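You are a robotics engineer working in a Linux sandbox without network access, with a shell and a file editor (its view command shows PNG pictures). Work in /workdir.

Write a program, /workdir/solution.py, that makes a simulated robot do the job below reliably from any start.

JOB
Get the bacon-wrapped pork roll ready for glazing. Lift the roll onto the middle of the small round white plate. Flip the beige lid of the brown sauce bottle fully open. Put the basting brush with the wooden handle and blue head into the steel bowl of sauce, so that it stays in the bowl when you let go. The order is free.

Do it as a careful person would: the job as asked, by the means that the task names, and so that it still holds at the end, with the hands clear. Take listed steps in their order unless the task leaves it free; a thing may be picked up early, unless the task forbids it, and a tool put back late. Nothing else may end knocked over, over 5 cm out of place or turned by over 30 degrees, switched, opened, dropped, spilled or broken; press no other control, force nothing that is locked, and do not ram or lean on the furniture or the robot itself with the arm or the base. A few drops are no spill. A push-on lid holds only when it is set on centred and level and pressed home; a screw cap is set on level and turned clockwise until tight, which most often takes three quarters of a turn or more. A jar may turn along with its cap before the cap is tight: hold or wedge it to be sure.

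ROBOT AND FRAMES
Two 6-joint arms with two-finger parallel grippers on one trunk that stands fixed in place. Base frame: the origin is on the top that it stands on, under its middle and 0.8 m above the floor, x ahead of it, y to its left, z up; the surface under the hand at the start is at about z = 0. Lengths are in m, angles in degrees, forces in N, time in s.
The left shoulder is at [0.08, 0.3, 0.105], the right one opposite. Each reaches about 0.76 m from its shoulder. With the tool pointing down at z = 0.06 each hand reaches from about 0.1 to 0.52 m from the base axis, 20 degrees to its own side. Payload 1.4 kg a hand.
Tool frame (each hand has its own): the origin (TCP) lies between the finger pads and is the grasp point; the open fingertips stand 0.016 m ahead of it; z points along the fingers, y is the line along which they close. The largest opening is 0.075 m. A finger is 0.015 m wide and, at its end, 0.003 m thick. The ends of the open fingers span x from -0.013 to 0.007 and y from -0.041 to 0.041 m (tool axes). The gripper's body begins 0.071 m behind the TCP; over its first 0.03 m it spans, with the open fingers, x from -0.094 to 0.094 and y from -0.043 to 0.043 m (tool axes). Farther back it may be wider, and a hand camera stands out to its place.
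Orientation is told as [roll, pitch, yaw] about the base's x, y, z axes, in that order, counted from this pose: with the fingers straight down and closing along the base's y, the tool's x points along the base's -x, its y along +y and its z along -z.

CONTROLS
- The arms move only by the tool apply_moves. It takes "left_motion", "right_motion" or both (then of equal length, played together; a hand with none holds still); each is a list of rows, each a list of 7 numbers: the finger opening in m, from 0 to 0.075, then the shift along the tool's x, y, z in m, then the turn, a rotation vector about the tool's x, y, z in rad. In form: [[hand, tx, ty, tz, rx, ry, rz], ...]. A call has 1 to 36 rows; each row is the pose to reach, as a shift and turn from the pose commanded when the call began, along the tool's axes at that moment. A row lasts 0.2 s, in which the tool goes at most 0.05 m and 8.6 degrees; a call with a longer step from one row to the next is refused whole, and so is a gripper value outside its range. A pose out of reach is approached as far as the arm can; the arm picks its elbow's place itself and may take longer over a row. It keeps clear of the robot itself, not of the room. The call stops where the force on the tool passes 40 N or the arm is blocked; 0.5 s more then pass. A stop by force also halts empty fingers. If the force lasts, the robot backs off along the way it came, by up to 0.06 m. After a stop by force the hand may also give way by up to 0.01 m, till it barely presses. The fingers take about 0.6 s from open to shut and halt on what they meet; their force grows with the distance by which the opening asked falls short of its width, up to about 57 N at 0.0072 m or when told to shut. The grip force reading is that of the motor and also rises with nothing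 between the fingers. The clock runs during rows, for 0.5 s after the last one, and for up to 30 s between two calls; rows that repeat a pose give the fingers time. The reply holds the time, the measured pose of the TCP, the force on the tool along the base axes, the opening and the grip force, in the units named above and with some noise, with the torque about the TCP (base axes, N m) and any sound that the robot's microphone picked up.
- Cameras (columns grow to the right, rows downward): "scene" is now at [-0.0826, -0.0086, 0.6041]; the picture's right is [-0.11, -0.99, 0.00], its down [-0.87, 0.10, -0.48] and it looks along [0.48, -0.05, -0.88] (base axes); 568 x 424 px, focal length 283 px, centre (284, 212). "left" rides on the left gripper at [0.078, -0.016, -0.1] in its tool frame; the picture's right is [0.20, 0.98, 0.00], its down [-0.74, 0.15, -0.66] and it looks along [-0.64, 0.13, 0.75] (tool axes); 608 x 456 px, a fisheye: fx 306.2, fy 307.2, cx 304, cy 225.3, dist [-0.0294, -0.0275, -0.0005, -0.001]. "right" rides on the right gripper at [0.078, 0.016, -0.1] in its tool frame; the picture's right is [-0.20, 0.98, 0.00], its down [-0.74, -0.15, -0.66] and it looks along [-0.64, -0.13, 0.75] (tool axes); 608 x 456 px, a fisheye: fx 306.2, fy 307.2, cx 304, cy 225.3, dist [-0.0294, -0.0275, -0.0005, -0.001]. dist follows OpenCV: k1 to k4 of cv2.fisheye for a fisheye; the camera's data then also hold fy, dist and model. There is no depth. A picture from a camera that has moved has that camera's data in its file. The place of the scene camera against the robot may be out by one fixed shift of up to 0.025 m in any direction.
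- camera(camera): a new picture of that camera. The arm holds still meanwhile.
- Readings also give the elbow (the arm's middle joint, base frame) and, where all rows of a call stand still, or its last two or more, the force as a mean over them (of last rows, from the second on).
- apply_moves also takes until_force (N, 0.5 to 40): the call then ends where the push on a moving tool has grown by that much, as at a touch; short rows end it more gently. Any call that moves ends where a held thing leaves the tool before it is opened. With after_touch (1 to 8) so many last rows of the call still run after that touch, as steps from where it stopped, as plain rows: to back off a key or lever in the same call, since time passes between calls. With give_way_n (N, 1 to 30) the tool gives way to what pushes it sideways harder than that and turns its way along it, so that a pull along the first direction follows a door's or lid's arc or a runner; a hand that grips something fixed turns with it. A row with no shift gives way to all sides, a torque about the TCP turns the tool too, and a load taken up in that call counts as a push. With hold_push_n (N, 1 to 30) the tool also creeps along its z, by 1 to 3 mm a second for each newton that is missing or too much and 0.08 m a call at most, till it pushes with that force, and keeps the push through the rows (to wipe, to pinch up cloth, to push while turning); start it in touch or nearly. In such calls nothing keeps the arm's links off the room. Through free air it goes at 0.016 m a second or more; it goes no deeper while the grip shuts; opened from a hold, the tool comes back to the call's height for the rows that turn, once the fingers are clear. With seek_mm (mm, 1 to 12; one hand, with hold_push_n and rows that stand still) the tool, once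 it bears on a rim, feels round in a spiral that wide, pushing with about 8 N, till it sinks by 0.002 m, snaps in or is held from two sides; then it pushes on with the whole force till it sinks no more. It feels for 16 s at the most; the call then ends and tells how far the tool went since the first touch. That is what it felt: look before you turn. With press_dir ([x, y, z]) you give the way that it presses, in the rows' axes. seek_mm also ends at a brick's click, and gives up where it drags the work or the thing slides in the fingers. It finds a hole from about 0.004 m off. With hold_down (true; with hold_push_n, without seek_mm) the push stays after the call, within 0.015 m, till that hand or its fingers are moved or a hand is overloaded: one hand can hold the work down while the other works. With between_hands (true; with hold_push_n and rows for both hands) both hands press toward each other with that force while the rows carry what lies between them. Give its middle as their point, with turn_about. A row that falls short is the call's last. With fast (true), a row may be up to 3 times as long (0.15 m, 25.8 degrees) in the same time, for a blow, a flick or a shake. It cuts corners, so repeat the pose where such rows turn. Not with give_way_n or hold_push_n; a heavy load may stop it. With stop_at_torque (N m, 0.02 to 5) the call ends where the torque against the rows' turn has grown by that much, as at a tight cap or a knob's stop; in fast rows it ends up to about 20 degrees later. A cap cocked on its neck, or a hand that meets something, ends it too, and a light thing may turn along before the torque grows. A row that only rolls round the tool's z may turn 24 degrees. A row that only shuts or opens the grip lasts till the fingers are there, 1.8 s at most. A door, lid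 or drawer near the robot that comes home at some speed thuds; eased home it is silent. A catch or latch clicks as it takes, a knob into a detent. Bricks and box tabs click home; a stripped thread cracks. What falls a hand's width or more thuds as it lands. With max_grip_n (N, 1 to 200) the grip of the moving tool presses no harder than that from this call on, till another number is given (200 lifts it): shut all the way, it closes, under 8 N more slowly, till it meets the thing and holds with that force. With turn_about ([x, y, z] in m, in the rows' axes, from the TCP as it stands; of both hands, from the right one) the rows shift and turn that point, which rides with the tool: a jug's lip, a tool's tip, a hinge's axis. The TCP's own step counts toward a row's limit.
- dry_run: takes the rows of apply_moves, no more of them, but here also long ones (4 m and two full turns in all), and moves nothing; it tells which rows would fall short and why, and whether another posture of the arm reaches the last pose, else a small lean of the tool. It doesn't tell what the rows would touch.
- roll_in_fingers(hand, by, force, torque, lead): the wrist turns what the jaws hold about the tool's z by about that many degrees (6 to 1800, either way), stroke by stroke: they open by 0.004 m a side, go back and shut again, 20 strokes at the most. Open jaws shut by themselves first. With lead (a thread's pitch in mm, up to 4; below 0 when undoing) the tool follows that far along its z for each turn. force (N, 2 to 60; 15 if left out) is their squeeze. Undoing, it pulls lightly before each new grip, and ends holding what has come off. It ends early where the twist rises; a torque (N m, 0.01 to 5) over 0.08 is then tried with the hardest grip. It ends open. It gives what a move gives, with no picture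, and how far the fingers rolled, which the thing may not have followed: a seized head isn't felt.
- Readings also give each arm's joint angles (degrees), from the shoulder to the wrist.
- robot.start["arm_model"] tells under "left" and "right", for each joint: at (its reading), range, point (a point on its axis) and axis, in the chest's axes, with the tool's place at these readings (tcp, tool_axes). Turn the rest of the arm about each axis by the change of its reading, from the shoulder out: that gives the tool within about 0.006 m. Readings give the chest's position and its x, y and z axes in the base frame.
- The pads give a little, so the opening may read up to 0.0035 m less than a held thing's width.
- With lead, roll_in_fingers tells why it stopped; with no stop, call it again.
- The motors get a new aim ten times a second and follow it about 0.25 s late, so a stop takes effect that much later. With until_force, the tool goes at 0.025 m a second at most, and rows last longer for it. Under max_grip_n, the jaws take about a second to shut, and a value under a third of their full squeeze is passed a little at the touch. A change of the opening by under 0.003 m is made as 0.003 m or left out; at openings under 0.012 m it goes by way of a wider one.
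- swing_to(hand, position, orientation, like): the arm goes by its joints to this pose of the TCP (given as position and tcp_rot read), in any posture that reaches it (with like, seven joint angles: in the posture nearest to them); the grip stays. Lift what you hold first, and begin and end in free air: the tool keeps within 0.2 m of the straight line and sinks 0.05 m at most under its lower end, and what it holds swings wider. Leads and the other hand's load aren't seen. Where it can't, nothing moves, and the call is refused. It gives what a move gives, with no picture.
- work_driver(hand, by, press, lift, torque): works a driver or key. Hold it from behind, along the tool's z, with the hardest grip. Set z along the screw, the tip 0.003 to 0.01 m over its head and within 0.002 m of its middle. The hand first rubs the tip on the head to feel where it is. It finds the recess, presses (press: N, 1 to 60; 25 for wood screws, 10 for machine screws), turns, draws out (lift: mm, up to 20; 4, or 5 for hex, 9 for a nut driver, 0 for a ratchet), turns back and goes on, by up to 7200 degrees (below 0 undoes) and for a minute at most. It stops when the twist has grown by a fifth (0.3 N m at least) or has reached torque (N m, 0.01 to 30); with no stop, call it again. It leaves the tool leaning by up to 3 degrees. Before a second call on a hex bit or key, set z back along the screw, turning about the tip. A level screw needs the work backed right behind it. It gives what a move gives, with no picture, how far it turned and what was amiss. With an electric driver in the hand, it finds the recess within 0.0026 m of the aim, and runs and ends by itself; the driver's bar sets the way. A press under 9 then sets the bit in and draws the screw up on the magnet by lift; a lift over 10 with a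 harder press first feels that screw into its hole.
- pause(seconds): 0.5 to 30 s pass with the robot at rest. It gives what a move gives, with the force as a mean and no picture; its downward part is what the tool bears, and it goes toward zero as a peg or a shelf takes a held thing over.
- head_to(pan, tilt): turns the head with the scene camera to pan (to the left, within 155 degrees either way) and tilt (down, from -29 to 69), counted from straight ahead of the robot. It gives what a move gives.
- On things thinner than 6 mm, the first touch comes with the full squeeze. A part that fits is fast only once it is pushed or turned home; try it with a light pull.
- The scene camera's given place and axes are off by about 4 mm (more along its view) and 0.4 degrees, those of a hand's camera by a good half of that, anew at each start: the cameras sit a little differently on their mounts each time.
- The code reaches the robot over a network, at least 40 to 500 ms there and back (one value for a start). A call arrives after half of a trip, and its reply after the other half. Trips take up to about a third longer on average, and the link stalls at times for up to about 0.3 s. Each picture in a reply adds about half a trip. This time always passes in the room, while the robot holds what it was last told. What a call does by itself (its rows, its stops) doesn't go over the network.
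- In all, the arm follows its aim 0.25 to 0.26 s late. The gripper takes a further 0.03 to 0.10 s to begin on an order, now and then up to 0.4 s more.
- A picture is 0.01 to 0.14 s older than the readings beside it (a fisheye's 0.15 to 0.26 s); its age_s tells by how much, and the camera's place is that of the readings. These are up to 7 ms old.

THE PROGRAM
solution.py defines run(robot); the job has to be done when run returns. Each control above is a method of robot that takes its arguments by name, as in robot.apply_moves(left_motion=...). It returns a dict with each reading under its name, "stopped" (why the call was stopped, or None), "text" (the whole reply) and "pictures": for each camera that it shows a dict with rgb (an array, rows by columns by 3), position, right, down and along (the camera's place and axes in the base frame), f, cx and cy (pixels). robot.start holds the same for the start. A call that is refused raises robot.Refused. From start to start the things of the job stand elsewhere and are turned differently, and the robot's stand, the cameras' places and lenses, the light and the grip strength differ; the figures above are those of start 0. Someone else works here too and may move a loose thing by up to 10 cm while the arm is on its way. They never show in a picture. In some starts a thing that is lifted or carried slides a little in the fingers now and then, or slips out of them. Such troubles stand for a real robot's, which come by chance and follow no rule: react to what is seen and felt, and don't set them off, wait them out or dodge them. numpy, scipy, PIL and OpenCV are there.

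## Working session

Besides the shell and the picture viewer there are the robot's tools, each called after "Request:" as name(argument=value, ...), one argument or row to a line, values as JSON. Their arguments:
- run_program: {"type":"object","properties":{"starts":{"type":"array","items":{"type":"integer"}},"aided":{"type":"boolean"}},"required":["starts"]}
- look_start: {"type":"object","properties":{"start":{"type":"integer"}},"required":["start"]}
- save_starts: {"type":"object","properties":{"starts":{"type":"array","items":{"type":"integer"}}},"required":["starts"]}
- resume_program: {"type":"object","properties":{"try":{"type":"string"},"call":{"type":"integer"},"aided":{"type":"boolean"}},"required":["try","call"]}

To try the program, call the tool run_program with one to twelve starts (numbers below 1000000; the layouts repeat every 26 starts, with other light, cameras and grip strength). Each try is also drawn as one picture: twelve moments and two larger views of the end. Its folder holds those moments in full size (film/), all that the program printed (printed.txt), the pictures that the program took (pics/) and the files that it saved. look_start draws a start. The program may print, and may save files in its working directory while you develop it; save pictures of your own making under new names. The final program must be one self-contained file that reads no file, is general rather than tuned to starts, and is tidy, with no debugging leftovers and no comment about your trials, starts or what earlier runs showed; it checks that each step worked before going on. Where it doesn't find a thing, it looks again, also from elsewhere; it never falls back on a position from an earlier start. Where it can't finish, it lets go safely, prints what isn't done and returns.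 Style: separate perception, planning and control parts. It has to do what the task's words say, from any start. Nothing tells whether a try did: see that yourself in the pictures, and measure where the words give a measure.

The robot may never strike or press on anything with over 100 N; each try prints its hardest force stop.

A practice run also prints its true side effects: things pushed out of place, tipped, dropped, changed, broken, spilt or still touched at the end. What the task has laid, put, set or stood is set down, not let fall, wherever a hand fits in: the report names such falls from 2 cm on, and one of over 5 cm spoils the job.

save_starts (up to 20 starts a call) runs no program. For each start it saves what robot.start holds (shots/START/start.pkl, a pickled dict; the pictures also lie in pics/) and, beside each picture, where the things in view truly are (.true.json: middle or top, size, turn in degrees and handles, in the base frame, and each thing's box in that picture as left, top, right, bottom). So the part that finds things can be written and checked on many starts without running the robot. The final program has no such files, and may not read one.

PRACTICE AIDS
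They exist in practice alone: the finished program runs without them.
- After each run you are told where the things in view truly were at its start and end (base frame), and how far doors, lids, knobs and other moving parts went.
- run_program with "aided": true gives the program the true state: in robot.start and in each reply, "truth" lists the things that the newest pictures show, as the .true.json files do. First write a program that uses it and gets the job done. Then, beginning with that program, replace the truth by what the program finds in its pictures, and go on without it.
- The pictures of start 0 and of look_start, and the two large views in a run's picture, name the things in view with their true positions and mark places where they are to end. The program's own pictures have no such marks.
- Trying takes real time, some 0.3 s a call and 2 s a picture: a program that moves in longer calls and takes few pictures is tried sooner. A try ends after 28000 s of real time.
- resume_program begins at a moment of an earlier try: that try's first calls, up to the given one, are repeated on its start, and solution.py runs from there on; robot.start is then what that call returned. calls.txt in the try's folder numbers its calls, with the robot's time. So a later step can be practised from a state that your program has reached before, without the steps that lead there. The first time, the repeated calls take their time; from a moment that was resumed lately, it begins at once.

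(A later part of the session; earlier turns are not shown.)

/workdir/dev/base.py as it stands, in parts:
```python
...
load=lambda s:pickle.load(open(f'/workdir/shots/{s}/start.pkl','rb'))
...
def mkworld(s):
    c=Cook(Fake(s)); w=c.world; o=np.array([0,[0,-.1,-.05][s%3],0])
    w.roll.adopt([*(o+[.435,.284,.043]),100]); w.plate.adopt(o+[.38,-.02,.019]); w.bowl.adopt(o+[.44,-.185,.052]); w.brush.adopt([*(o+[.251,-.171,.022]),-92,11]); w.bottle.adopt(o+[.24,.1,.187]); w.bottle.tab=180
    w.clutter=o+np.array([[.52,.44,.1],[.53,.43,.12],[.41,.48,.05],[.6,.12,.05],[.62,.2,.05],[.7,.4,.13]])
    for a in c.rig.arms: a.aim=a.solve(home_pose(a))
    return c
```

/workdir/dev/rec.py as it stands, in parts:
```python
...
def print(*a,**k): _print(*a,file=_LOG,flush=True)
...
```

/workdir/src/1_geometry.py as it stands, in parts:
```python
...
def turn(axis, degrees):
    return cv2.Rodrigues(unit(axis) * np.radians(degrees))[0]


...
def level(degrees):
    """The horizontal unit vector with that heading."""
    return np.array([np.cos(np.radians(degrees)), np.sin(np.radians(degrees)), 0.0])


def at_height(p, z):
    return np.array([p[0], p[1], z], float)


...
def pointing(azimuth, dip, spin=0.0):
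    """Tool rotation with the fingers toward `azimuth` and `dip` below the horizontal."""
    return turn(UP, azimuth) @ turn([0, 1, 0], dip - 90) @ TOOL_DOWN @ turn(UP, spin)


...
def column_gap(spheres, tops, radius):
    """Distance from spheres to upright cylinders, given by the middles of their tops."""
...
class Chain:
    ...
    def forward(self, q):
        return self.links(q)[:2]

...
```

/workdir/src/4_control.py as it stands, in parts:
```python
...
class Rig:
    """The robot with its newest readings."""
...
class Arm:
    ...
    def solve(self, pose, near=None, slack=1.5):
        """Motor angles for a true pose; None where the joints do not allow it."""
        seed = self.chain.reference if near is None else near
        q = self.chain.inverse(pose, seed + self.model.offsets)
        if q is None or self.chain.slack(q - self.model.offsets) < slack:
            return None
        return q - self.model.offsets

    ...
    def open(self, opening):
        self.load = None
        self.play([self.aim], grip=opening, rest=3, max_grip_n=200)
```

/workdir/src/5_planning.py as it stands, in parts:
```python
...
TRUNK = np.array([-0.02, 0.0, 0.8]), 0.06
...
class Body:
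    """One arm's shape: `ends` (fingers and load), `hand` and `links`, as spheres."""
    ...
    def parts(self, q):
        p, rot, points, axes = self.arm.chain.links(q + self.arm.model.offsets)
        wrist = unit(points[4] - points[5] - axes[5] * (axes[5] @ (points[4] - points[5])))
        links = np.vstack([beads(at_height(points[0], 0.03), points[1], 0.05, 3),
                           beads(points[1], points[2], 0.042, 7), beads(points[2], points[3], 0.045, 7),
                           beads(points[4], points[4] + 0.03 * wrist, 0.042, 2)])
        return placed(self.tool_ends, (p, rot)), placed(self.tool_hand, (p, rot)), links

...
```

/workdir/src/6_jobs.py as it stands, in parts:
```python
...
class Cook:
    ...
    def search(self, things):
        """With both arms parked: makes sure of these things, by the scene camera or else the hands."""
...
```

View /workdir/runs/023_start39/film.png

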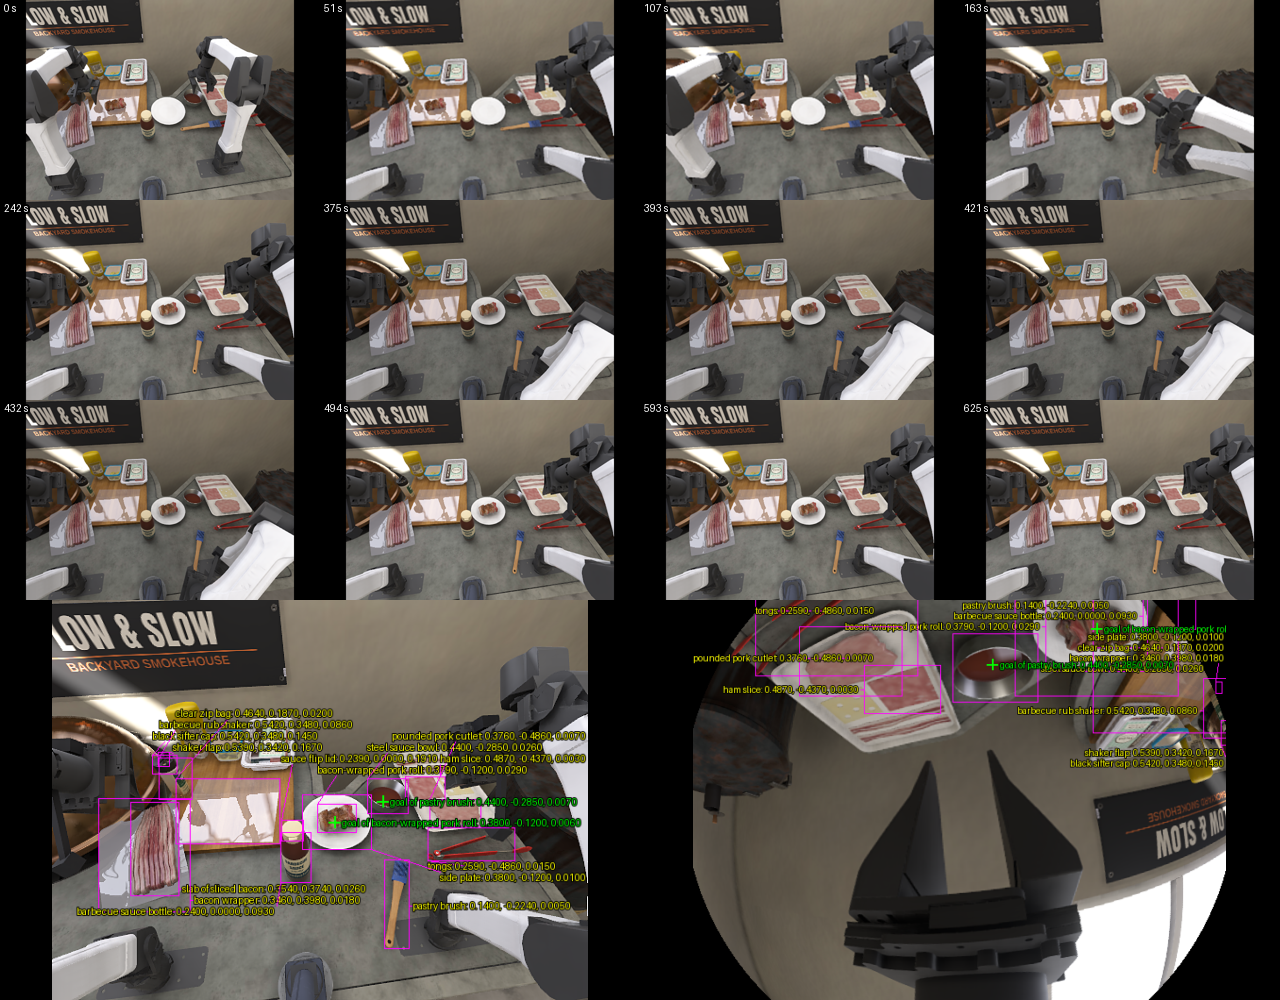

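```bash
cd /workdir && cut -c1-200 runs/023_start39/log.txt | sed -n 150,215p | grep -v detect | grep -v observe; sed -n 84,90p runs/023_start39/calls.txt | cut -c1-400; cat mk.sh; cat src/1_geometry.py
```

```text
#131 r t288 cpu7.0 go<approach n20 aim [ 0.087 -0.192  0.088] err [-0.3 -0.5  1.4] F [0.6, 0.7, 1.6] w 0.03 
#133 r t291 cpu0.6 pick_up<carry n2 aim [ 0.086 -0.19   0.071] err [ 0.2 -1.4  6.2] F [0.7, 0.5, 2.2] w 0.03 
#134 r t292 cpu0.0 feel<pick_up n10 aim [ 0.078 -0.186  0.026] err [ 8.4 -5.2 50.6] F [0.2, -0.1, 1.3] w 0.03 
#135 r t293 cpu0.0 feel<pick_up n5 aim [ 0.074 -0.185  0.004] err [12.2 -7.  72.2] F [0.2, 0.0, 0.7] w 0.03 
#136 r t296 cpu0.0 shut<pick_up n1 aim [ 0.074 -0.185  0.004] err [12.  -6.5 72. ] F [0.8, -0.2, 0.2] w 0.0 
#137 r t298 cpu0.0 open<pick_up n1 aim [ 0.074 -0.185  0.004] err [12.  -6.6 71.8] F [-0.3, -0.9, -0.4] w 0.03 
TROUBLE the fingers did not close on the brush
#138 r t300 cpu0.0 back_out<withdraw n5 aim [ 0.085 -0.189  0.063] err [10.2 -4.2 58.9] F [-0.7, -0.6, -1.0] w 0.03 
#139 r t306 cpu0.0 go<withdraw n21 aim [ 0.27 -0.32  0.26] err [ 0.5  0.7 -2. ] F [-2.4, 1.0, -1.5] w 0.03 
#141 r t310 cpu0.6 go<inspect n12 aim [ 0.194 -0.207  0.141] err [-0.1  0.1 -0.2] F [2.0, 0.3, 1.8] w 0.03 
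   plan_grasp right (0, 90, 0, 0.033) 0.03
#143 r t323 cpu7.7 go<approach n17 aim [ 0.118 -0.205  0.087] err [1.7 0.2 0.4] F [2.5, -0.8, 0.7] w 0.03 
#145 r t325 cpu0.8 pick_up<carry n1 aim [ 0.117 -0.206  0.075] err [-0.2 -1.2 -0. ] F [0.0, 1.6, 1.1] w 0.03 
#146 r t327 cpu0.0 feel<pick_up n10 aim [ 0.116 -0.206  0.029] err [ 0.5 -1.6 45.9] F [0.0, 2.4, 0.5] w 0.03 
#147 r t328 cpu0.0 feel<pick_up n5 aim [ 0.116 -0.206  0.007] err [ 0.8 -1.8 67.8] F [-0.2, 1.6, 1.2] w 0.03 
#148 r t331 cpu0.0 shut<pick_up n1 aim [ 0.116 -0.206  0.007] err [ 1.  -1.4 67.6] F [-0.9, 0.5, 0.2] w 0.0 
#149 r t332 cpu0.0 open<pick_up n1 aim [ 0.116 -0.206  0.007] err [ 1.1 -1.6 67.5] F [-0.6, -0.1, -0.5] w 0.03 
TROUBLE the fingers did not close on the brush
#150 r t334 cpu0.0 back_out<withdraw n5 aim [ 0.117 -0.206  0.067] err [ 2.2  0.1 57.7] F [-0.5, -0.6, -1.5] w 0.03 
#151 r t337 cpu0.0 go<withdraw n8 aim [ 0.27 -0.32  0.26] err [-0.5 -1.1 -0.1] F [-1.2, 0.5, -2.2] w 0.03 
#153 r t341 cpu0.6 go<inspect n9 aim [ 0.181 -0.204  0.145] err [-0.1 -1.2  0. ] F [0.0, 1.2, 1.7] w 0.03 
   plan_grasp right (180, 120, 0, 0.057) 0.045
#155 r t353 cpu7.6 go<approach n14 aim [ 0.059 -0.179  0.081] err [ 0.6 -1.  -0.2] F [0.2, -1.9, -0.1] w 0.0449 
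#157 r t356 cpu0.7 pick_up<carry n2 aim [ 0.067 -0.181  0.064] err [-2.1 -1.2  8.8] F [-3.5, 1.2, 5.5] w 0.0449 
#158 r t357 cpu0.0 feel<pick_up n10 aim [ 0.087 -0.191  0.024] err [-22.3   8.1  49. ] F [-1.8, 1.3, 5.5] w 0.0449 
#159 r t358 cpu0.0 feel<pick_up n5 aim [ 0.097 -0.195  0.005] err [-32.   12.5  68.3] F [-2.7, 1.6, 5.3] w 0.0449 
#160 r t362 cpu0.0 shut<pick_up n1 aim [ 0.097 -0.195  0.005] err [-30.9   9.3  69. ] F [-0.3, 0.8, 1.9] w 0.0 
#161 r t364 cpu0.0 open<pick_up n1 aim [ 0.097 -0.195  0.005] err [-27.8  16.1  69.4] F [-1.4, 3.1, 2.4] w 0.0445 
TROUBLE the fingers did not close on the brush
#162 r t366 cpu0.0 back_out<withdraw n4 aim [ 0.07  -0.183  0.057] err [-25.6  12.9  49.4] F [2.0, -1.4, -1.2] w 0.0445 
TROUBLE no free way was found for the right arm
#165 l t371 cpu1.2 go<inspect n8 aim [0.215 0.05  0.276] err [-0.6 -0.6  0.2] F [-1.7, 2.9, -2.7] w 0.075 
#167 l t374 cpu0.2 go<withdraw n8 aim [0.27 0.32 0.26] err [-2.2  0.4 -1.5] F [-0.7, -0.6, -1.4] w 0.075 
TROUBLE no free way was found for the right arm
TROUBLE no free way was found for the right arm
#170 l t380 cpu2.0 go<inspect n8 aim [0.215 0.052 0.278] err [ 1.  -0.5  1. ] F [-0.6, 1.8, -1.1] w 0.075 
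#172 l t383 cpu0.1 go<withdraw n8 aim [0.27 0.32 0.26] err [ 0.6 -0.4  0.8] F [-1.5, 0.9, -2.5] w 0.075 
TROUBLE no free way was found for the right arm
TROUBLE no free way was found for the right arm
#175 l t389 cpu1.9 go<inspect n8 aim [0.214 0.053 0.279] err [-0.1 -0.7 -0.1] F [-1.4, 2.8, -3.2] w 0.075 
#177 l t392 cpu0.2 go<withdraw n8 aim [0.27 0.32 0.26] err [-0.4  0.1 -0. ] F [1.4, -0.4, 2.7] w 0.075 
TROUBLE no free way was found for the right arm
TROUBLE no free way was found for the right arm
#180 l t398 cpu1.8 go<inspect n8 aim [0.214 0.052 0.279] err [-0.1  1.  -1.2] F [-2.1, 2.1, -2.4] w 0.075 
#182 l t401 cpu0.1 go<withdraw n8 aim [0.27 0.32 0.26] err [-0.3 -0.1 -0.2] F [0.7, -0.3, 1.6] w 0.075 
TROUBLE no free way was found for the right arm
TROUBLE no free way was found for the right arm
#185 l t407 cpu1.9 go<inspect n8 aim [0.215 0.051 0.278] err [-0.3 -0.5  1.2] F [0.8, -0.9, 2.7] w 0.075 
84 163.5 s camera
85 165.8 s apply_moves
86 166.8 s apply_moves
87 167.9 s apply_moves
88 171.0 s apply_moves
89 172.8 s apply_moves
90 174.7 s apply_moves
#!/bin/sh
cd /workdir; cat "$@" > solution.py; python3 -m py_compile solution.py && echo built
"""Roll onto the plate, brush into the sauce bowl, sauce lid flipped open.

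Parts: geometry, calibration, perception, control, planning, the three jobs.
Poses are (position, rotation matrix) in the base frame; m, N and degrees.
"""
from collections import namedtuple
from copy import copy
from itertools import permutations, product

import cv2
import numpy as np
from scipy import ndimage
from scipy.optimize import least_squares
from scipy.spatial import cKDTree
from scipy.spatial.distance import cdist
from scipy.spatial.transform import Rotation

HANDS = ("left", "right")
UP = np.array([0.0, 0.0, 1.0])
TOOL_DOWN = np.diag([-1.0, 1.0, -1.0])
FULL_OPENING = 0.075
TIP_AHEAD = 0.016
# Sections through a finger in the tool frame: z, least x, greatest x, thickness.
FINGER_SECTIONS = [(0.0165, -0.003, 0.006, 0.0025), (0.0, -0.013, 0.0075, 0.006),
                   (-0.02, -0.026, 0.0075, 0.016), (-0.035, -0.04, 0.0075, 0.024),
                   (-0.045, -0.06, 0.0075, 0.028), (-0.052, -0.096, 0.0075, 0.028),
                   (-0.066, -0.096, 0.0075, 0.028)]


class Trouble(Exception):
    """A step cannot be carried on as planned."""


# ---------------------------------------------------------------------------
# Geometry
# ---------------------------------------------------------------------------

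def unit(v):
    v = np.asarray(v, float)
    return v / np.maximum(np.linalg.norm(v, axis=-1, keepdims=True), 1e-12)


def turn(axis, degrees):
    return cv2.Rodrigues(unit(axis) * np.radians(degrees))[0]


def angle_between(rot_a, rot_b):
    return np.degrees(np.arccos(np.clip((np.trace(rot_a.T @ rot_b) - 1) / 2, -1, 1)))


def wrap(degrees, period=360.0):
    return (degrees + period / 2) % period - period / 2


def heading(v):
    return np.degrees(np.arctan2(v[1], v[0]))


def level(degrees):
    """The horizontal unit vector with that heading."""
    return np.array([np.cos(np.radians(degrees)), np.sin(np.radians(degrees)), 0.0])


def at_height(p, z):
    return np.array([p[0], p[1], z], float)


def flat_distance(a, b):
    return float(np.hypot(a[0] - b[0], a[1] - b[1]))


def pointing(azimuth, dip, spin=0.0):
    """Tool rotation with the fingers toward `azimuth` and `dip` below the horizontal."""
    return turn(UP, azimuth) @ turn([0, 1, 0], dip - 90) @ TOOL_DOWN @ turn(UP, spin)


def compose(outer, inner):
    return outer[0] + outer[1] @ inner[0], outer[1] @ inner[1]


def invert(pose):
    return -pose[1].T @ pose[0], pose[1].T


def moved(pose, by):
    return pose[0] + by, pose[1]


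def backed(pose, distance):
    """The tool pose drawn back along its fingers."""
    return moved(pose, -distance * pose[1][:, 2])


def circle(centre, radius, count):
    a = np.linspace(0, 2 * np.pi, count, endpoint=False)
    return np.asarray(centre) + radius * np.c_[np.cos(a), np.sin(a), np.zeros(count)]


def straight(start, end, step, degrees):
    """Evenly spaced poses after `start` up to `end`."""
    spin = Rotation.from_matrix(start[1].T @ end[1]).as_rotvec()
    count = max(np.linalg.norm(end[0] - start[0]) / step,
                np.degrees(np.linalg.norm(spin)) / degrees)
    count = max(1, int(np.ceil(count)))
    return [(start[0] + (end[0] - start[0]) * k / count,
             start[1] @ cv2.Rodrigues(spin * k / count)[0]) for k in range(1, count + 1)]


def beads(start, end, radius, count):
    """Spheres along a line, as rows of x, y, z, radius."""
    return np.c_[np.linspace(start, end, count), np.full(count, radius)]


def placed(spheres, pose):
    return np.c_[pose[0] + spheres[:, :3] @ pose[1].T, spheres[:, 3]]


def sphere_gap(a, b):
    return float((cdist(a[:, :3], b[:, :3]) - a[:, 3:] - b[:, 3]).min())


def column_gap(spheres, tops, radius):
    """Distance from spheres to upright cylinders, given by the middles of their tops."""
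    tops = np.atleast_2d(tops)
    out = cdist(spheres[:, :2], tops[:, :2]) - radius
    above = spheres[:, 2:3] - tops[:, 2]
    distance = np.hypot(np.maximum(out, 0), np.maximum(above, 0)) + np.minimum(np.maximum(out, above), 0)
    return float((distance - spheres[:, 3:]).min(initial=1.0))


def hidden(eye, points, spheres):
    """Which points lie behind one of the spheres, seen from `eye`."""
    rays, centres = points - eye, spheres[:, :3] - eye
    share = np.clip(rays @ centres.T / (rays ** 2).sum(1, keepdims=True), 0, 1)
    return (np.linalg.norm(share[..., None] * rays[:, None] - centres, axis=-1) < spheres[:, 3]).any(1)


class Chain:
    """Kinematics of one arm."""

    JOINTS = [0, 1, 3, 4, 5, 6]

    def __init__(self, start, hand):
        model = start["arm_model"][hand]
        chest = np.array(start["chest position"])
        axes = np.array(start["chest axes"]).T
        self.reference = np.array(model["at"])[self.JOINTS]
        self.low, self.high = np.array(model["range"])[self.JOINTS].T
        self.points = np.array(model["point"])[self.JOINTS] @ axes.T + chest
        self.axes = unit(np.array(model["axis"])[self.JOINTS] @ axes.T)
        self.tcp = axes @ model["tcp"] + chest
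        self.tool = Rotation.from_matrix(axes @ np.array(model["tool_axes"]).T).as_matrix()

    def links(self, q):
        """The tool's pose, and a point on each joint's axis with that axis."""
        rot, shift = np.eye(3), np.zeros(3)
        points, axes = [], []
        for point, axis, angle in zip(self.points, self.axes, np.radians(q - self.reference)):
            points.append(rot @ point + shift)
            axes.append(rot @ axis)
            step = cv2.Rodrigues(axis * angle)[0]
            shift = shift + rot @ (point - step @ point)
            rot = rot @ step
        return rot @ self.tcp + shift, rot @ self.tool, np.array(points), np.array(axes)

    def forward(self, q):
        return self.links(q)[:2]

    def inverse(self, pose, q):
        """The joint angles nearest to `q` that give `pose`, limits aside; None if out of reach."""
        for _ in range(40):
            p, rot, points, axes = self.links(q)
            error = np.r_[pose[0] - p, 0.2 * cv2.Rodrigues(pose[1] @ rot.T)[0].ravel()]
            if np.linalg.norm(error) < 5e-5:
                return q
            jac = np.vstack([np.cross(axes, p - points).T, 0.2 * axes.T])
            step = np.degrees(np.linalg.solve(jac.T @ jac + 2e-5 * np.eye(6), jac.T @ error))
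            q = q + step * min(1.0, 20 / np.abs(step).max())
        return None

    def slack(self, q):
        """Degrees to the nearest joint limit."""
        return float(np.min(np.minimum(q - self.low, self.high - q)))


class View:
    """A picture with its camera's model and pose."""

    def __init__(self, picture, camera="scene", pose=None):
        self.camera = camera
        self.rgb = np.asarray(picture["rgb"])
        self.focal = np.array([picture["f"], picture.get("fy", picture["f"])], float)
        self.centre = np.array([picture["cx"], picture["cy"]]) - 0.5
        self.dist = picture["dist"] if picture.get("model") == "fisheye" else None
        axes = np.column_stack([picture["right"], picture["down"], picture["along"]])
        told = np.array(picture["position"], float), Rotation.from_matrix(axes).as_matrix()
        self.position, self.rot = told if pose is None else pose
        self.grey = np.full(3, 90.0)
        self.maps = {}
        self.usable = np.ones(self.rgb.shape[:2], bool)
        if self.dist is not None:
            rows, cols = np.indices(self.usable.shape)
            self.usable = np.hypot(cols - self.centre[0], rows - self.centre[1]) < 0.96 * self.focal[0]

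    def _bend(self, theta):
        k, t = self.dist, theta * theta
        return theta * (1 + t * (k[0] + t * (k[1] + t * (k[2] + t * k[3]))))

    def pixels_of_local(self, p):
        if self.dist is None:
            return p[..., :2] / np.maximum(p[..., 2:], 1e-4) * self.focal + self.centre
        r = np.maximum(np.hypot(p[..., 0], p[..., 1]), 1e-9)
        theta = np.arctan2(r, p[..., 2])
        bent = np.where(theta < 1.4, self._bend(theta), 4.0)
        return p[..., :2] * (bent / r)[..., None] * self.focal + self.centre

    def local_rays(self, pixels):
        m = (np.asarray(pixels, float) - self.centre) / self.focal
        if self.dist is None:
            return unit(np.concatenate([m, np.ones_like(m[..., :1])], -1))
        r = np.maximum(np.linalg.norm(m, axis=-1, keepdims=True), 1e-9)
        table = np.linspace(0, 1.4, 700)
        theta = np.interp(r, self._bend(table), table)
        return np.concatenate([m * np.sin(theta) / r, np.cos(theta)], -1)

    def pixels(self, points):
        return self.pixels_of_local((np.asarray(points, float) - self.position) @ self.rot)

    def scale(self, point):
        """Pixels per metre at that point."""
        return self.focal[0] / np.linalg.norm(point - self.position)

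    def sees(self, pixels):
        col, row = np.moveaxis(np.round(np.clip(pixels, -9, 9999)).astype(int), -1, 0)
        height, width = self.usable.shape
        inside = (col >= 1) & (col < width - 1) & (row >= 1) & (row < height - 1)
        return inside & self.usable[np.clip(row, 0, height - 1), np.clip(col, 0, width - 1)]

    def without(self, spheres):
        """The same view, less what these spheres cover."""
        covered = np.zeros(self.usable.shape, np.uint8)
        for sphere in spheres[(spheres[:, :3] - self.position) @ self.rot[:, 2] > 0.03]:
            col, row = np.round(self.pixels(sphere[:3])).astype(int).tolist()
            cv2.circle(covered, (col, row), int(2 + 1.25 * sphere[3] * self.scale(sphere[:3])), 1, -1)
        view = copy(self)
        view.usable = self.usable & (covered == 0)
        return view
```

```bash
cd /workdir && grep -rl "dry_run" --include=*.py . | head; grep -rh -i "fall short\|falls short\|itself" runs/*/printed.txt | sort | uniq -c | sort -rn | head -10 | cut -c1-400; cat dev/t12.py; cat dev/base.py
```

```text
./dev/e2.py
./runs/004_start1/solution.py
./runs/004_start2/solution.py
./runs/004_start0/solution.py
exec(open('/workdir/dev/base.py').read())
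import sys
mode=sys.argv[1]; N=int(sys.argv[2]); rng=np.random.default_rng(int(sys.argv[3]))
def rest(w,x,y,h):
    """drop a rod on a height field"""
    b=w.brush; s=np.linspace(-.1,.1,41); P=np.array([x,y,0])+s[:,None]*level(h)
    def H(p):
        z=0
        r=flat_distance(p,w.plate.place)
        if r<.106: z=max(z,np.interp(r,[0,.06,.1,.106],[.006,.006,.019,.017]))
        r=flat_distance(p,w.bowl.place)
        if r<.064: z=max(z,np.interp(r,[0,.04,.054,.06,.064],[.003,.003,.05,.052,.05]))
        d=p-w.roll.place; a=d@level(w.roll.state[3]); c=d@level(w.roll.state[3]+90)
        if abs(a)<.046 and abs(c)<.03: z=max(z,w.roll.place[2]+np.sqrt(max(.03**2-c*c,0))*.9)
        if flat_distance(p,w.bottle.place)<.04: z=1
        return z
    z=np.array([H(p) for p in P])+.005
    if z.max()>.5: return None
    best=min(((np.max(z-np.tan(np.radians(a))*s),a) for a in np.arange(-30,31,1.)))
    return [x,y,best[0],h,best[1]]
fails=[];T=[]
for i in range(N):
    s=i%3; c=mkworld(s); w=c.world; o=np.array([0,[0,-.1,-.05][s%3],0])
    w.roll.adopt([*(w.plate.place+[0,0,.011]),rng.uniform(140,180)])
    while True:
        if mode=='move':
            r=.1*np.sqrt(rng.uniform(.1,1)); p=w.brush.place+r*level(rng.uniform(0,360)); st=rest(w,p[0],p[1],-92+rng.uniform(-45,45))
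            if st is None or st[2]>.006: continue
        else:
            end=w.bowl.place+[0,.08,0]; t=rng.uniform(0,1); p=w.brush.place*(1-t)+end*t+rng.normal(0,.02,3); st=rest(w,p[0],p[1],-92+rng.normal(0,20))
            if st is None: continue
        break
    w.brush.adopt(st); e=BrushErrand(w); t=time.time(); stage='view'
    try:
        arm=c.nearest_arm(w.brush); sp=c.space(arm); vp=sp.viewpoint([w.brush],e.approaches()); stage='route view'; r=sp.route(vp,CRUISE_HEIGHT,BRISK)
        stage='grasp'; g=e.plan_grasp(c.rig.arms)
        if g.arm is arm: arm.aim=r[-1]
        arm=g.arm; P=e.pick_poses(g); stage='route hover'; r=c.space(arm,g.opening).route(P[0],CRUISE_HEIGHT,BRISK); arm.aim=r[-1]
        stage='line'; arm.aim=arm.path_through([P[1],P[2]],GENTLE)[-1]
        arm.load=Load(e.thing,squared(invert(g.pose))); c.rig.reply[arm.hand+'_gripper_width']=.016; stage='drop'; d=e.plan_drop(arm); D=e.drop_poses(arm,arm.load,d)
        stage='route carry'; r3=c.space(arm).route(D[0],CARRY_HEIGHT,GENTLE)
        graze=w.plate.gap(placed(finger_points(g.opening),P[1]))
        print(s,np.round(np.array(st)-[*o,0,0],3),arm.hand[0],g.style,g.opening,'graze',round(graze,3),d,len(r3),round(time.time()-t,1),flush=True)
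    except Trouble as x: print(s,np.round(np.array(st)-[*o,0,0],3),'FAIL',stage,x,round(time.time()-t,1),flush=True)
import pickle,glob,sys,os,time,json
for f in sorted(glob.glob('/workdir/src/[1-6]_*.py')): exec(compile(open(f).read(),f,'exec'))
np.set_printoptions(precision=4,suppress=True,linewidth=170)
load=lambda s:pickle.load(open(f'/workdir/shots/{s}/start.pkl','rb'))
def lv(run,n):
    d=pickle.load(open(f'/workdir/runs/{run}/v{n:03d}.pkl','rb')); v=View({**d['pic'],'rgb':d['rgb']},d['hand'],d['pose']); u=d['usable']
    v.usable=u if u.ndim==2 else np.unpackbits(u)[:v.usable.size].reshape(v.usable.shape).astype(bool); v.d=d; v.grey=d.get('grey',v.grey); return v
def grid(ims,n,out='/workdir/view/a.png'):
    H=max(i.shape[0] for i in ims);W=max(i.shape[1] for i in ims)
    ims=[cv2.copyMakeBorder(np.ascontiguousarray(i if i.ndim==3 else np.dstack([i]*3)),0,H-i.shape[0],0,W-i.shape[1],0) for i in ims]
    while len(ims)%n: ims.append(ims[0]*0)
    cv2.imwrite(out,np.vstack([np.hstack(ims[i:i+n]) for i in range(0,len(ims),n)])[:,:,::-1])
def crop(v,P,half=60,k=3,pts=(),gain=1.0,flip=False):
    u=np.round(v.pixels(P)).astype(int); im=cv2.copyMakeBorder(v.rgb,400,400,400,400,0)[u[1]+400-half:u[1]+400+half,u[0]+400-half:u[0]+400+half]
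    im=np.clip(cv2.resize(im,None,fx=k,fy=k,interpolation=cv2.INTER_CUBIC)*float(gain),0,255).astype(np.uint8)
    if len(pts):
        for x in v.pixels(np.array(pts)): cv2.circle(im,tuple(np.round((x-u+half+.5)*k-.5).astype(int).tolist()),1,(0,255,0),-1)
    return np.ascontiguousarray(im[::-1,::-1]) if flip else im
def full(v,th=None,x=None,k=.66):
    im=v.rgb.copy(); im[~v.usable]//=2
    if th is not None:
        for u in th._points(v,np.array(x,float)): cv2.circle(im,tuple(np.round(np.clip(u,-99,999)).astype(int).tolist()),2,(0,255,0),-1)
    return cv2.resize(im,None,fx=k,fy=k,interpolation=cv2.INTER_AREA)
class Fake:
    def __init__(s,n): s.start=load(n)
def ds(s,run='015'):
    r=f'{run}_start{s}'; n=len(glob.glob(f'/workdir/runs/{r}/v*.pkl'))
    V=[lv(r,k) for k in range(1,n+1)]; S=View(pickle.load(open(f'/workdir/runs/{r}/scene.pk','rb'))[0]); S.d=dict(hand='scene')
    st=pickle.load(open(f'/workdir/runs/{r}/start.pk','rb')); M={h:HandModel(st,h) for h in HANDS}
    for h,e in pickle.load(open(f'/workdir/runs/{r}/cal.pk','rb')).items(): M[h].errors=e
    for v in V: v.position,v.rot=M[v.d['hand']].camera_pose(v.d['q']); v.model=M[v.d['hand']]
    o=np.array([0,[0,-.1,-.05][s%3],0])
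    T=dict(roll=o+[.438,.284,.043],plate=o+[.38,-.02,.006],cap=o+[.24,.1,.194],brush=o+[.251,-.171,.022],bowl=o+[.44,-.185,.053])
    for h,vs in (('left',V[:7]),('right',V[7:14]),('scene',[S])):
        g=table_colour(vs)
        for v in V+[S]:
            if v.d['hand']==h: v.grey=g
    return V,S,T
ALL=(3,4,5,6,7,8,9,10,11,12); FULL=(3,5,6,8,9,12)
def show(th,v,x,half=110,k=2,gain=1.3):
    return crop(v,x[:3],half,k,np.vstack([l for l,_ in th.loops(v,np.array(x,float))]),gain)
def mkworld(s):
    c=Cook(Fake(s)); w=c.world; o=np.array([0,[0,-.1,-.05][s%3],0])
    w.roll.adopt([*(o+[.435,.284,.043]),100]); w.plate.adopt(o+[.38,-.02,.019]); w.bowl.adopt(o+[.44,-.185,.052]); w.brush.adopt([*(o+[.251,-.171,.022]),-92,11]); w.bottle.adopt(o+[.24,.1,.187]); w.bottle.tab=180
    w.clutter=o+np.array([[.52,.44,.1],[.53,.43,.12],[.41,.48,.05],[.6,.12,.05],[.62,.2,.05],[.7,.4,.13]])
    for a in c.rig.arms: a.aim=a.solve(home_pose(a))
    return c
```

```bash
cd /workdir && grep -n "dry_run" -A3 dev/e2.py | head -20; grep -i -h "row\|reach" runs/004_start0/printed.txt | sort | uniq -c | sort -rn | head -8 | cut -c1-500; python3 - <<'E'
exec(open('/workdir/dev/base.py').read())
c=mkworld(0); a=c.rig.arms[1]; print(a.chain.points,a.chain.axes,a.chain.low,a.chain.high,a.chain.reference)
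E
```

```text
3:    print(robot.dry_run(left_motion=[[0.075,0,0,-0.01,0,0,0]])['text'])
4-    b.jmove('left',[.3,.36,.28],aim(10,55)); b.jmove('right',[.3,-.36,.28],aim(-10,55))
5-    robot.head_to(pan=0,tilt=58); b.pic('scene','s0')
6-    for h,sy in (('left',.3),('right',-.3)):
      1 every row is in reach
[[ 0.0598 -0.3     0.0643]
 [ 0.0798 -0.2999  0.1052]
 [ 0.1904 -0.2994  0.345 ]
 [ 0.4412 -0.2984  0.3717]
 [ 0.4814 -0.2983  0.2981]
 [ 0.4422 -0.2983  0.2624]] [[ 0.      0.      1.    ]
 [-0.0041  1.      0.    ]
 [-0.0041  1.      0.    ]
 [-0.0041  1.      0.    ]
 [-0.9999 -0.0041 -0.0094]
 [ 0.0093  0.0052 -0.9999]] [-148.  -88.    2.  -88.    2. -118.] [173. 118. 175.  88. 178. 118.] [ 0.23 24.77 72.9  81.79 89.71  0.63]
```

```bash
cd /workdir && cat > dev/e30.py <<'E'

import time
def run(robot):
    rig=Rig(robot); arm=rig.arms[1]
    def dry(poses):
        origin,axes=arm.chain.forward(arm.aim)
        rows=[[0.03,*(axes.T@(p-origin)).tolist(),*cv2.Rodrigues(axes.T@rot)[0].ravel().tolist()] for p,rot in poses]
        t=time.time()
        try: r=robot.dry_run(right_motion=rows)
        except robot.Refused as e: print('refused',e); return
        print(round(time.time()-t,2),{k:v for k,v in r.items() if k not in('pictures',)})
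    R=pointing(335,90)
    dry([(np.array([.116,-.206,z]),R) for z in (.15,.1,.08,.06,.03,.007)])
    dry([(np.array([x,-.206,.007]),R) for x in (.25,.2,.18,.16,.15,.14,.13,.12)])
    R=pointing(155,90)
    dry([(np.array([x,-.206,.007]),R) for x in (.25,.2,.18,.16,.15,.14,.13,.12)])
    dry([(np.array([.116,y,.007]),R) for y in (-.1,-.13,-.16,-.17,-.18,-.19,-.2,-.21)])
    dry([(np.array([.116,-.206,.007]),R)])
E
./mk.sh src/[1-5]_*.py dev/e30.py
```

```text
built
```

Request:
run_program(
  starts=[0],
  aided=true,
)

```text
start 0: the program ran to its end; ended at 0 s after 5 calls; force stops 0; side effects: none; picture: runs/024_start0/film.png
truly, at the start (base frame, m): bacon-wrapped pork roll middle [0.438, 0.284, 0.043]; side plate top [0.38, -0.02, 0.006], turned -90.0 degrees; sauce flip lid middle [0.239, 0.1, 0.191], turned to -0.0 degrees (shut 0.0, open 150.0); pastry brush middle [0.251, -0.171, 0.022], turned -92.0 degrees; steel sauce bowl middle [0.44, -0.185, 0.026], turned -90.0 degrees; clear zip bag middle [0.466, 0.287, 0.02], its own corners [[0.355, 0.435, 0.02], [0.329, 0.163, 0.02], [0.578, 0.139, 0.02], [0.604, 0.411, 0.02]], 100% lying open; pounded pork cutlet middle [0.376, -0.386, 0.007]; ham slice middle [0.487, -0.337, 0.003], its own corners [[0.437, -0.287, 0.003], [0.437, -0.387, 0.003], [0.537, -0.387, 0.003], [0.537, -0.287, 0.003]], 100% lying open; white prep tray middle [0.485, -0.39, 0.008], turned -90.0 degrees; tongs middle [0.268, -0.386, 0.015], turned -90.0 degrees; slab of sliced bacon middle [0.354, 0.474, 0.026]; shaker flap middle [0.539, 0.442, 0.167], turned to 62.0 degrees (shut 0.0, open 130.0); black sifter cap middle [0.542, 0.448, 0.145], turned -90.0 degrees; barbecue rub shaker middle [0.542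, 0.448, 0.086], turned -90.0 degrees; Swiss cheese slice middle [0.487, -0.445, 0.003], its own corners [[0.442, -0.4, 0.003], [0.442, -0.49, 0.003], [0.532, -0.49, 0.003], [0.532, -0.4, 0.003]], 100% lying open; bamboo cutting board middle [0.59, 0.287, 0.01], turned -92.0 degrees
truly, at the end (base frame, m): bacon-wrapped pork roll middle [0.438, 0.284, 0.043]; side plate top [0.38, -0.02, 0.006], turned -90.0 degrees; sauce flip lid middle [0.239, 0.1, 0.191], turned to -0.0 degrees (shut 0.0, open 150.0); pastry brush middle [0.251, -0.171, 0.022], turned -92.0 degrees; steel sauce bowl middle [0.44, -0.185, 0.026], turned -90.0 degrees; clear zip bag middle [0.466, 0.287, 0.02], its own corners [[0.355, 0.435, 0.02], [0.329, 0.163, 0.02], [0.578, 0.139, 0.02], [0.604, 0.411, 0.02]], 100% lying open; pounded pork cutlet middle [0.376, -0.386, 0.007]; ham slice middle [0.487, -0.337, 0.003], its own corners [[0.437, -0.287, 0.003], [0.437, -0.387, 0.003], [0.537, -0.387, 0.003], [0.537, -0.287, 0.003]], 100% lying open; white prep tray middle [0.485, -0.39, 0.008], turned -90.0 degrees; tongs middle [0.268, -0.386, 0.015], turned -90.0 degrees; slab of sliced bacon middle [0.354, 0.474, 0.026]; shaker flap middle [0.539, 0.442, 0.167], turned to 62.0 degrees (shut 0.0, open 130.0); black sifter cap middle [0.542, 0.448, 0.145], turned -90.0 degrees; barbecue rub shaker middle [0.542, 0.448, 0.086], turned -90.0 degrees; Swiss cheese slice middle [0.487, -0.445, 0.003], its own corners [[0.442, -0.4, 0.003], [0.442, -0.49, 0.003], [0.532, -0.49, 0.003], [0.532, -0.4, 0.003]], 100% lying open; bamboo cutting board middle [0.59, 0.287, 0.01], turned -92.0 degrees
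truly, parts that move: sauce flip lid turns from 0 (shut) to 150 (open) degrees: -0 at the start, -0 to -0 on the way, -0 at the end; shaker flap turns from 0 (shut) to 130 (open) degrees: 62 at the start, 62 to 62 on the way, 62 at the end
 11, 'foot_top_z': [-0.002, 0.045], 'handles': [[0.253, -0.133, 0.015]]}, {'name': 'steel sauce bowl', 'centre': [0.44, -0.185, 0.026], 'size': [0.12, 0.117, 0.053], 'yaw': -90.0, 'tilt': 0, 'foot_top_z': [0.0, 0.053]}, {'name': 'clear zip bag', 'centre': [0.466, 0.287, 0.02], 'corners': [[0.604, 0.411, 0.02], [0.355, 0.435, 0.02], [0.329, 0.163, 0.02], [0.578, 0.139, 0.02]], 'top_z': 0.021, 'own_corners': [[0.355, 0.435, 0.02], [0.329, 0.163, 0.02], [0.578, 0.139, 0.02], [0.604, 0.411, 0.02]], 'lies_open': 1.0}, {'name': 'pounded pork cutlet', 'centre': [0.376, -0.386, 0.007], 'corners': [[0.403, -0.463, 0.007], [0.413, -0.328, 0.006], [0.331, -0.334, 0.007], [0.342, -0.447, 0.007]], 'top_z': 0.012}, {'name': 'ham slice', 'centre': [0.487, -0.337, 0.003], 'corners': [[0.537, -0.387, 0.003], [0.537, -0.287, 0.003], [0.437, -0.287, 0.003], [0.437, -0.387, 0.003]], 'top_z': 0.003, 'own_corners': [[0.437, -0.287, 0.003], [0.437, -0.387, 0.003], [0.537, -0.387, 0.003], [0.537, -0.287, 0.003]], 'lies_open': 1.0}, {'name': 'white prep tray', 'centre': [0.485, -0.39, 0.008], 'size': [0.243, 0.353, 0.016], 'yaw': -90.0, 'tilt': 0, 'foot_top_z': [0.0, 0.016]}, {'name': 'tongs', 'centre': [0.268, -0.386, 0.015], 'size': [0.269, 0.045, 0.03], 'yaw': -90.0, 'tilt': 0, 'foot_top_z': [0.0, 0.03], 'handles': [[0.253, -0.354, 0.015]]}, {'name': 'slab of sliced bacon', 'centre': [0.354, 0.474, 0.026], 'corners': [[0.492, 0.482, 0.027], [0.467, 0.538, 0.028], [0.228, 0.484, 0.003], [0.246, 0.409, 0.015]], 'top_z': 0.045}, {'name': 'shaker flap', 'centre':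 [0.539, 0.442, 0.167], 'handles': [[0.537, 0.436, 0.182]], 'moves': 'turns', 'axis': [-0.95, 0.31, 0.0], 'pivot': [0.542, 0.448, 0.157], 'now': 62.0, 'shut_open': [0.0, 130.0]}, {'name': 'black sifter cap', 'centre': [0.542, 0.448, 0.145], 'size': [0.055, 0.055, 0.022], 'yaw': -90.0, 'tilt': 0, 'foot_top_z': [0.134, 0.156]}, {'name': 'barbecue rub shaker', 'centre': [0.542, 0.448, 0.086], 'size': [0.054, 0.054, 0.131], 'yaw': -90.0, 'tilt': 0, 'foot_top_z': [0.02, 0.151]}, {'name': 'Swiss cheese slice', 'centre': [0.487, -0.445, 0.003], 'corners': [[0.532, -0.49, 0.003], [0.532, -0.4, 0.003], [0.442, -0.4, 0.003], [0.442, -0.49, 0.003]], 'top_z': 0.003, 'own_corners': [[0.442, -0.4, 0.003], [0.442, -0.49, 0.003], [0.532, -0.49, 0.003], [0.532, -0.4, 0.003]], 'lies_open': 1.0}, {'name': 'bamboo cutting board', 'centre': [0.59, 0.287, 0.01], 'size': [0.386, 0.538, 0.02], 'yaw': -92.0, 'tilt': 0, 'foot_top_z': [0.0, 0.02]}]}
```

```bash
cd /workdir && sed "s/, 'truth'.*//" runs/024_start0/printed.txt | cut -c1-1200
```

```text
0.35 {'stopped': None, 'text': 'right hand would fall short: row 1, 2, 3, 4, 5, 6 (row 1: joint 4 at its end (1 is at the shoulder); short by 0.026 m and 2.0 degrees; no clear posture reaches the last pose from here; it does with the tool turned by [13.0, 27.0, 0.0] degrees about the base axes)', 'right hand would fall short': 'row 1, 2, 3, 4, 5, 6 (row 1: joint 4 at its end (1 is at the shoulder); short by 0.026 m and 2.0 degrees; no clear posture reaches the last pose from here; it does with the tool turned by [13.0, 27.0, 0.0] degrees about the base axes)'
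0.14 {'stopped': None, 'text': "right hand would fall short: row 7, 8 (row 7: the arm would meet the robot's body; short by 0.009 m and 0.0 degrees; no clear posture reaches the last pose from here; it does with the tool turned by [-10.0, 28.0, 0.0] degrees about the base axes)", 'right hand would fall short': "row 7, 8 (row 7: the arm would meet the robot's body; short by 0.009 m and 0.0 degrees; no clear posture reaches the last pose from here; it does with the tool turned by [-10.0, 28.0, 0.0] degrees about the base axes)"
0.21 {'stopped': None, 'text': "right hand would fall short: row 2, 3, 4, 5, 6, 7, 8 (row 2: the arm would meet the robot's body; short by 0.012 m and 0.0 degrees; no clear posture reaches the last pose from here)", 'right hand would fall short': "row 2, 3, 4, 5, 6, 7, 8 (row 2: the arm would meet the robot's body; short by 0.012 m and 0.0 degrees; no clear posture reaches the last pose from here)"
0.26 {'stopped': None, 'text': "right hand would fall short: row 3, 4, 5, 6, 7, 8 (row 3: the arm would meet the robot's body; short by 0.019 m and 0.0 degrees; no clear posture reaches the last pose from here)", 'right hand would fall short': "row 3, 4, 5, 6, 7, 8 (row 3: the arm would meet the robot's body; short by 0.019 m and 0.0 degrees; no clear posture reaches the last pose from here)"
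0.19 {'stopped': None, 'text': "right hand would fall short: row 1 (row 1: the arm would meet the robot's body; short by 0.061 m and 30.0 degrees; no clear posture reaches the last pose from here)", 'right hand would fall short': "row 1 (row 1: the arm would meet the robot's body; short by 0.061 m and 30.0 degrees; no clear posture reaches the last pose from here)"
```

```bash
cd /workdir && cat > dev/e31.py <<'E'

import time,re,pickle
def run(robot):
    rig=Rig(robot); arm=rig.arms[1]; rng=np.random.default_rng(1); out=[]
    origin,axes=arm.chain.forward(arm.aim); t0=time.time()
    while len(out)<1500 and time.time()-t0<500:
        az=rng.uniform(-20,125); z=rng.choice([.005,rng.uniform(.005,.2)]); dip=rng.uniform(45,125); lean=rng.choice([0,rng.uniform(-28,28)])
        h=az+rng.uniform(-115,115); rot=turn(level(h),lean)@pointing(h,dip); op=float(rng.choice([.03,.075]))
        qs=[];q=None
        for r in np.arange(.28,.04,-.01):
            q=arm.solve((at_height(arm.chain.points[0],z)+r*level(az),rot),q,2.0)
            if q is None: break
            qs.append(q)
        if len(qs)<8: continue
        pre=[arm.aim+(qs[0]-arm.aim)*k/5 for k in range(1,5)]
        rows=[[op,*(axes.T@(p-origin)).tolist(),*cv2.Rodrigues(axes.T@r)[0].ravel().tolist()] for p,r in map(arm.chain.forward,pre+qs)]
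        try: r=robot.dry_run(right_motion=rows)
        except robot.Refused as e: print('refused',e); continue
        out.append((np.array(qs),op,r['text']))
    pickle.dump(out,open('self.pk','wb')); print(len(out))
E
./mk.sh src/[1-5]_*.py dev/e31.py
```

```text
built
```

Request:
run_program(
  starts=[0],
  aided=true,
)

```text
start 0: the program ran to its end; ended at 122 s after 1500 calls; force stops 0; side effects: none; picture: runs/025_start0/film.png
truly, at the start (base frame, m): bacon-wrapped pork roll middle [0.438, 0.284, 0.043]; side plate top [0.38, -0.02, 0.006], turned -90.0 degrees; sauce flip lid middle [0.239, 0.1, 0.191], turned to -0.0 degrees (shut 0.0, open 150.0); pastry brush middle [0.251, -0.171, 0.022], turned -92.0 degrees; steel sauce bowl middle [0.44, -0.185, 0.026], turned -90.0 degrees; clear zip bag middle [0.466, 0.287, 0.02], its own corners [[0.355, 0.435, 0.02], [0.329, 0.163, 0.02], [0.578, 0.139, 0.02], [0.604, 0.411, 0.02]], 100% lying open; pounded pork cutlet middle [0.376, -0.386, 0.007]; ham slice middle [0.487, -0.337, 0.003], its own corners [[0.437, -0.287, 0.003], [0.437, -0.387, 0.003], [0.537, -0.387, 0.003], [0.537, -0.287, 0.003]], 100% lying open; white prep tray middle [0.485, -0.39, 0.008], turned -90.0 degrees; tongs middle [0.268, -0.386, 0.015], turned -90.0 degrees; slab of sliced bacon middle [0.354, 0.474, 0.026]; shaker flap middle [0.539, 0.442, 0.167], turned to 62.0 degrees (shut 0.0, open 130.0); black sifter cap middle [0.542, 0.448, 0.145], turned -90.0 degrees; barbecue rub shaker middle [0.542, 0.448, 0.086], turned -90.0 degrees; Swiss cheese slice middle [0.487, -0.445, 0.003], its own corners [[0.442, -0.4, 0.003], [0.442, -0.49, 0.003], [0.532, -0.49, 0.003], [0.532, -0.4, 0.003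]], 100% lying open; bamboo cutting board middle [0.59, 0.287, 0.01], turned -92.0 degrees
truly, at the end (base frame, m): bacon-wrapped pork roll middle [0.438, 0.284, 0.043]; side plate top [0.38, -0.02, 0.006], turned -90.0 degrees; sauce flip lid middle [0.239, 0.1, 0.191], turned to -0.0 degrees (shut 0.0, open 150.0); pastry brush middle [0.251, -0.171, 0.022], turned -92.0 degrees; steel sauce bowl middle [0.44, -0.185, 0.026], turned -90.0 degrees; clear zip bag middle [0.466, 0.287, 0.02], its own corners [[0.355, 0.435, 0.02], [0.329, 0.163, 0.02], [0.578, 0.139, 0.02], [0.604, 0.411, 0.02]], 100% lying open; pounded pork cutlet middle [0.376, -0.386, 0.007]; ham slice middle [0.487, -0.337, 0.003], its own corners [[0.437, -0.287, 0.003], [0.437, -0.387, 0.003], [0.537, -0.387, 0.003], [0.537, -0.287, 0.003]], 100% lying open; white prep tray middle [0.485, -0.39, 0.008], turned -90.0 degrees; tongs middle [0.268, -0.386, 0.015], turned -90.0 degrees; slab of sliced bacon middle [0.354, 0.474, 0.026]; shaker flap middle [0.539, 0.442, 0.167], turned to 62.0 degrees (shut 0.0, open 130.0); black sifter cap middle [0.542, 0.448, 0.145], turned -90.0 degrees; barbecue rub shaker middle [0.542, 0.448, 0.086], turned -90.0 degrees; Swiss cheese slice middle [0.487, -0.445, 0.003], its own corners [[0.442, -0.4, 0.003], [0.442, -0.49, 0.003], [0.532, -0.49, 0.003], [0.532, -0.4, 0.003]], 100% lying open; bamboo cutting board middle [0.59, 0.287, 0.01], turned -92.0 degrees
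truly, parts that move: sauce flip lid turns from 0 (shut) to 150 (open) degrees: -0 at the start, -0 to -0 on the way, -0 at the end; shaker flap turns from 0 (shut) to 130 (open) degrees: 62 at the start, 62 to 62 on the way, 62 at the end
1500
```

```bash
cd /workdir && cat > dev/t15.py <<'E'
exec(open('/workdir/dev/base.py').read())
import re,collections
D=pickle.load(open('/workdir/runs/025_start0/self.pk','rb'))
c=mkworld(0); arm=c.rig.arms[1]
cnt=collections.Counter(); B=[]; F=[]
for qs,op,t in D:
    m=re.search(r'\(row (\d+): ([^;]*); short by ([\d.]+) m and ([\d.]+)',t)
    if not m: cnt['free']+=1; F.append((qs[-1],op)); continue
    k=int(m[1])-5; cnt[m[2][:40],k<1]+=1
    if k>=1 and 'body' in m[2]:
        s=min(float(m[3])/.01,1); B.append((qs[k]+(qs[k-1]-qs[k])*s,op,float(m[3]),float(m[4])))
if __name__=='__main__':
  print(cnt); print(np.histogram([b[2] for b in B],bins=np.arange(0,.015,.001)-.0005)[0])
  def own(q,op):
    e,h,l=Body(arm,op).parts(q); tool=np.vstack([e,h]); d=cdist(tool[:,:3],l[:7,:3])-tool[:,3:]-l[:7,3]; i,j=np.unravel_index(d.argmin(),d.shape)
    return d.min(),('F' if i<len(e) else 'P' if i<len(e)+30 else 'M' if i<len(e)+35 else 'C'),j,column_gap(tool,*TRUNK)
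  R=[own(q,op) for q,op,_,_ in B]
  G=collections.defaultdict(list)
  for r,b in zip(R,B): G[r[1],b[1],min(r[2],3)].append(r[0])
  for k in sorted(G): print(k,len(G[k]),np.percentile(G[k],[0,10,50,90,100])*1000)
  print('free',np.percentile([own(*f)[0] for f in F],[0,1,5,10,50])*1000)
E
python3 dev/t15.py
```

```text
Counter({("the arm would meet the robot's body", False): 920, ("the arm would meet the robot's body", True): 397, 'free': 183})
[  0   0   0   0 120 114 118  75  66  91 108  99  94  35]
('C', 0.03, np.int64(0)) 8 [-14.8534 -14.5372  -7.2954   2.8681   6.3537]
('C', 0.03, np.int64(1)) 28 [-19.258  -14.5093  33.3926  52.2589  55.3132]
('C', 0.03, np.int64(2)) 113 [-10.9647  -7.9384  -3.9755  11.6331  63.0332]
('C', 0.03, 3) 78 [-13.7343  -7.3622  -0.6016  21.4015 100.614 ]
('C', 0.075, np.int64(0)) 4 [-17.2836 -15.4655 -10.5724   4.4894  10.6655]
('C', 0.075, np.int64(1)) 30 [-13.9372  -9.8505  13.1401  46.0577  55.2367]
('C', 0.075, np.int64(2)) 104 [-10.4494  -7.7703  -4.1882   8.9639 141.1222]
('C', 0.075, 3) 44 [-12.7547  -9.6032  -1.5966  18.4692  99.0206]
('F', 0.03, np.int64(0)) 1 [-1.6469 -1.6469 -1.6469 -1.6469 -1.6469]
('F', 0.03, np.int64(1)) 20 [-6.0451  0.1492  6.4791 43.2887 67.3264]
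('F', 0.03, np.int64(2)) 58 [-4.6455 -0.0414 10.0185 27.3627 53.516 ]
('F', 0.075, np.int64(0)) 11 [-13.235  -12.9195  -8.8476   1.5516   1.7656]
('F', 0.075, np.int64(1)) 104 [-17.0636 -11.6927  -3.6234  33.2233  91.2046]
('F', 0.075, np.int64(2)) 134 [-10.1731  -7.7971  -1.7511  41.2871 151.3505]
('F', 0.075, 3) 1 [140.5274 140.5274 140.5274 140.5274 140.5274]
('M', 0.03, np.int64(2)) 12 [-4.5285 -3.9517  5.8575 26.8151 58.4317]
('M', 0.075, np.int64(2)) 8 [-4.8672 -4.4149  8.6095 51.9759 52.6123]
('P', 0.03, np.int64(1)) 18 [-4.629  -4.2353  1.381  20.3066 34.2318]
('P', 0.03, np.int64(2)) 136 [ -2.4915   4.172   15.5044  51.7413 167.4764]
('P', 0.03, 3) 2 [130.114  132.2459 140.7732 149.3006 151.4324]
('P', 0.075, np.int64(2)) 6 [-4.7034 -4.5476 -2.8204  4.352   6.0489]
free [-12.3988  -9.2678  -2.9031   3.1602  34.5253]
```

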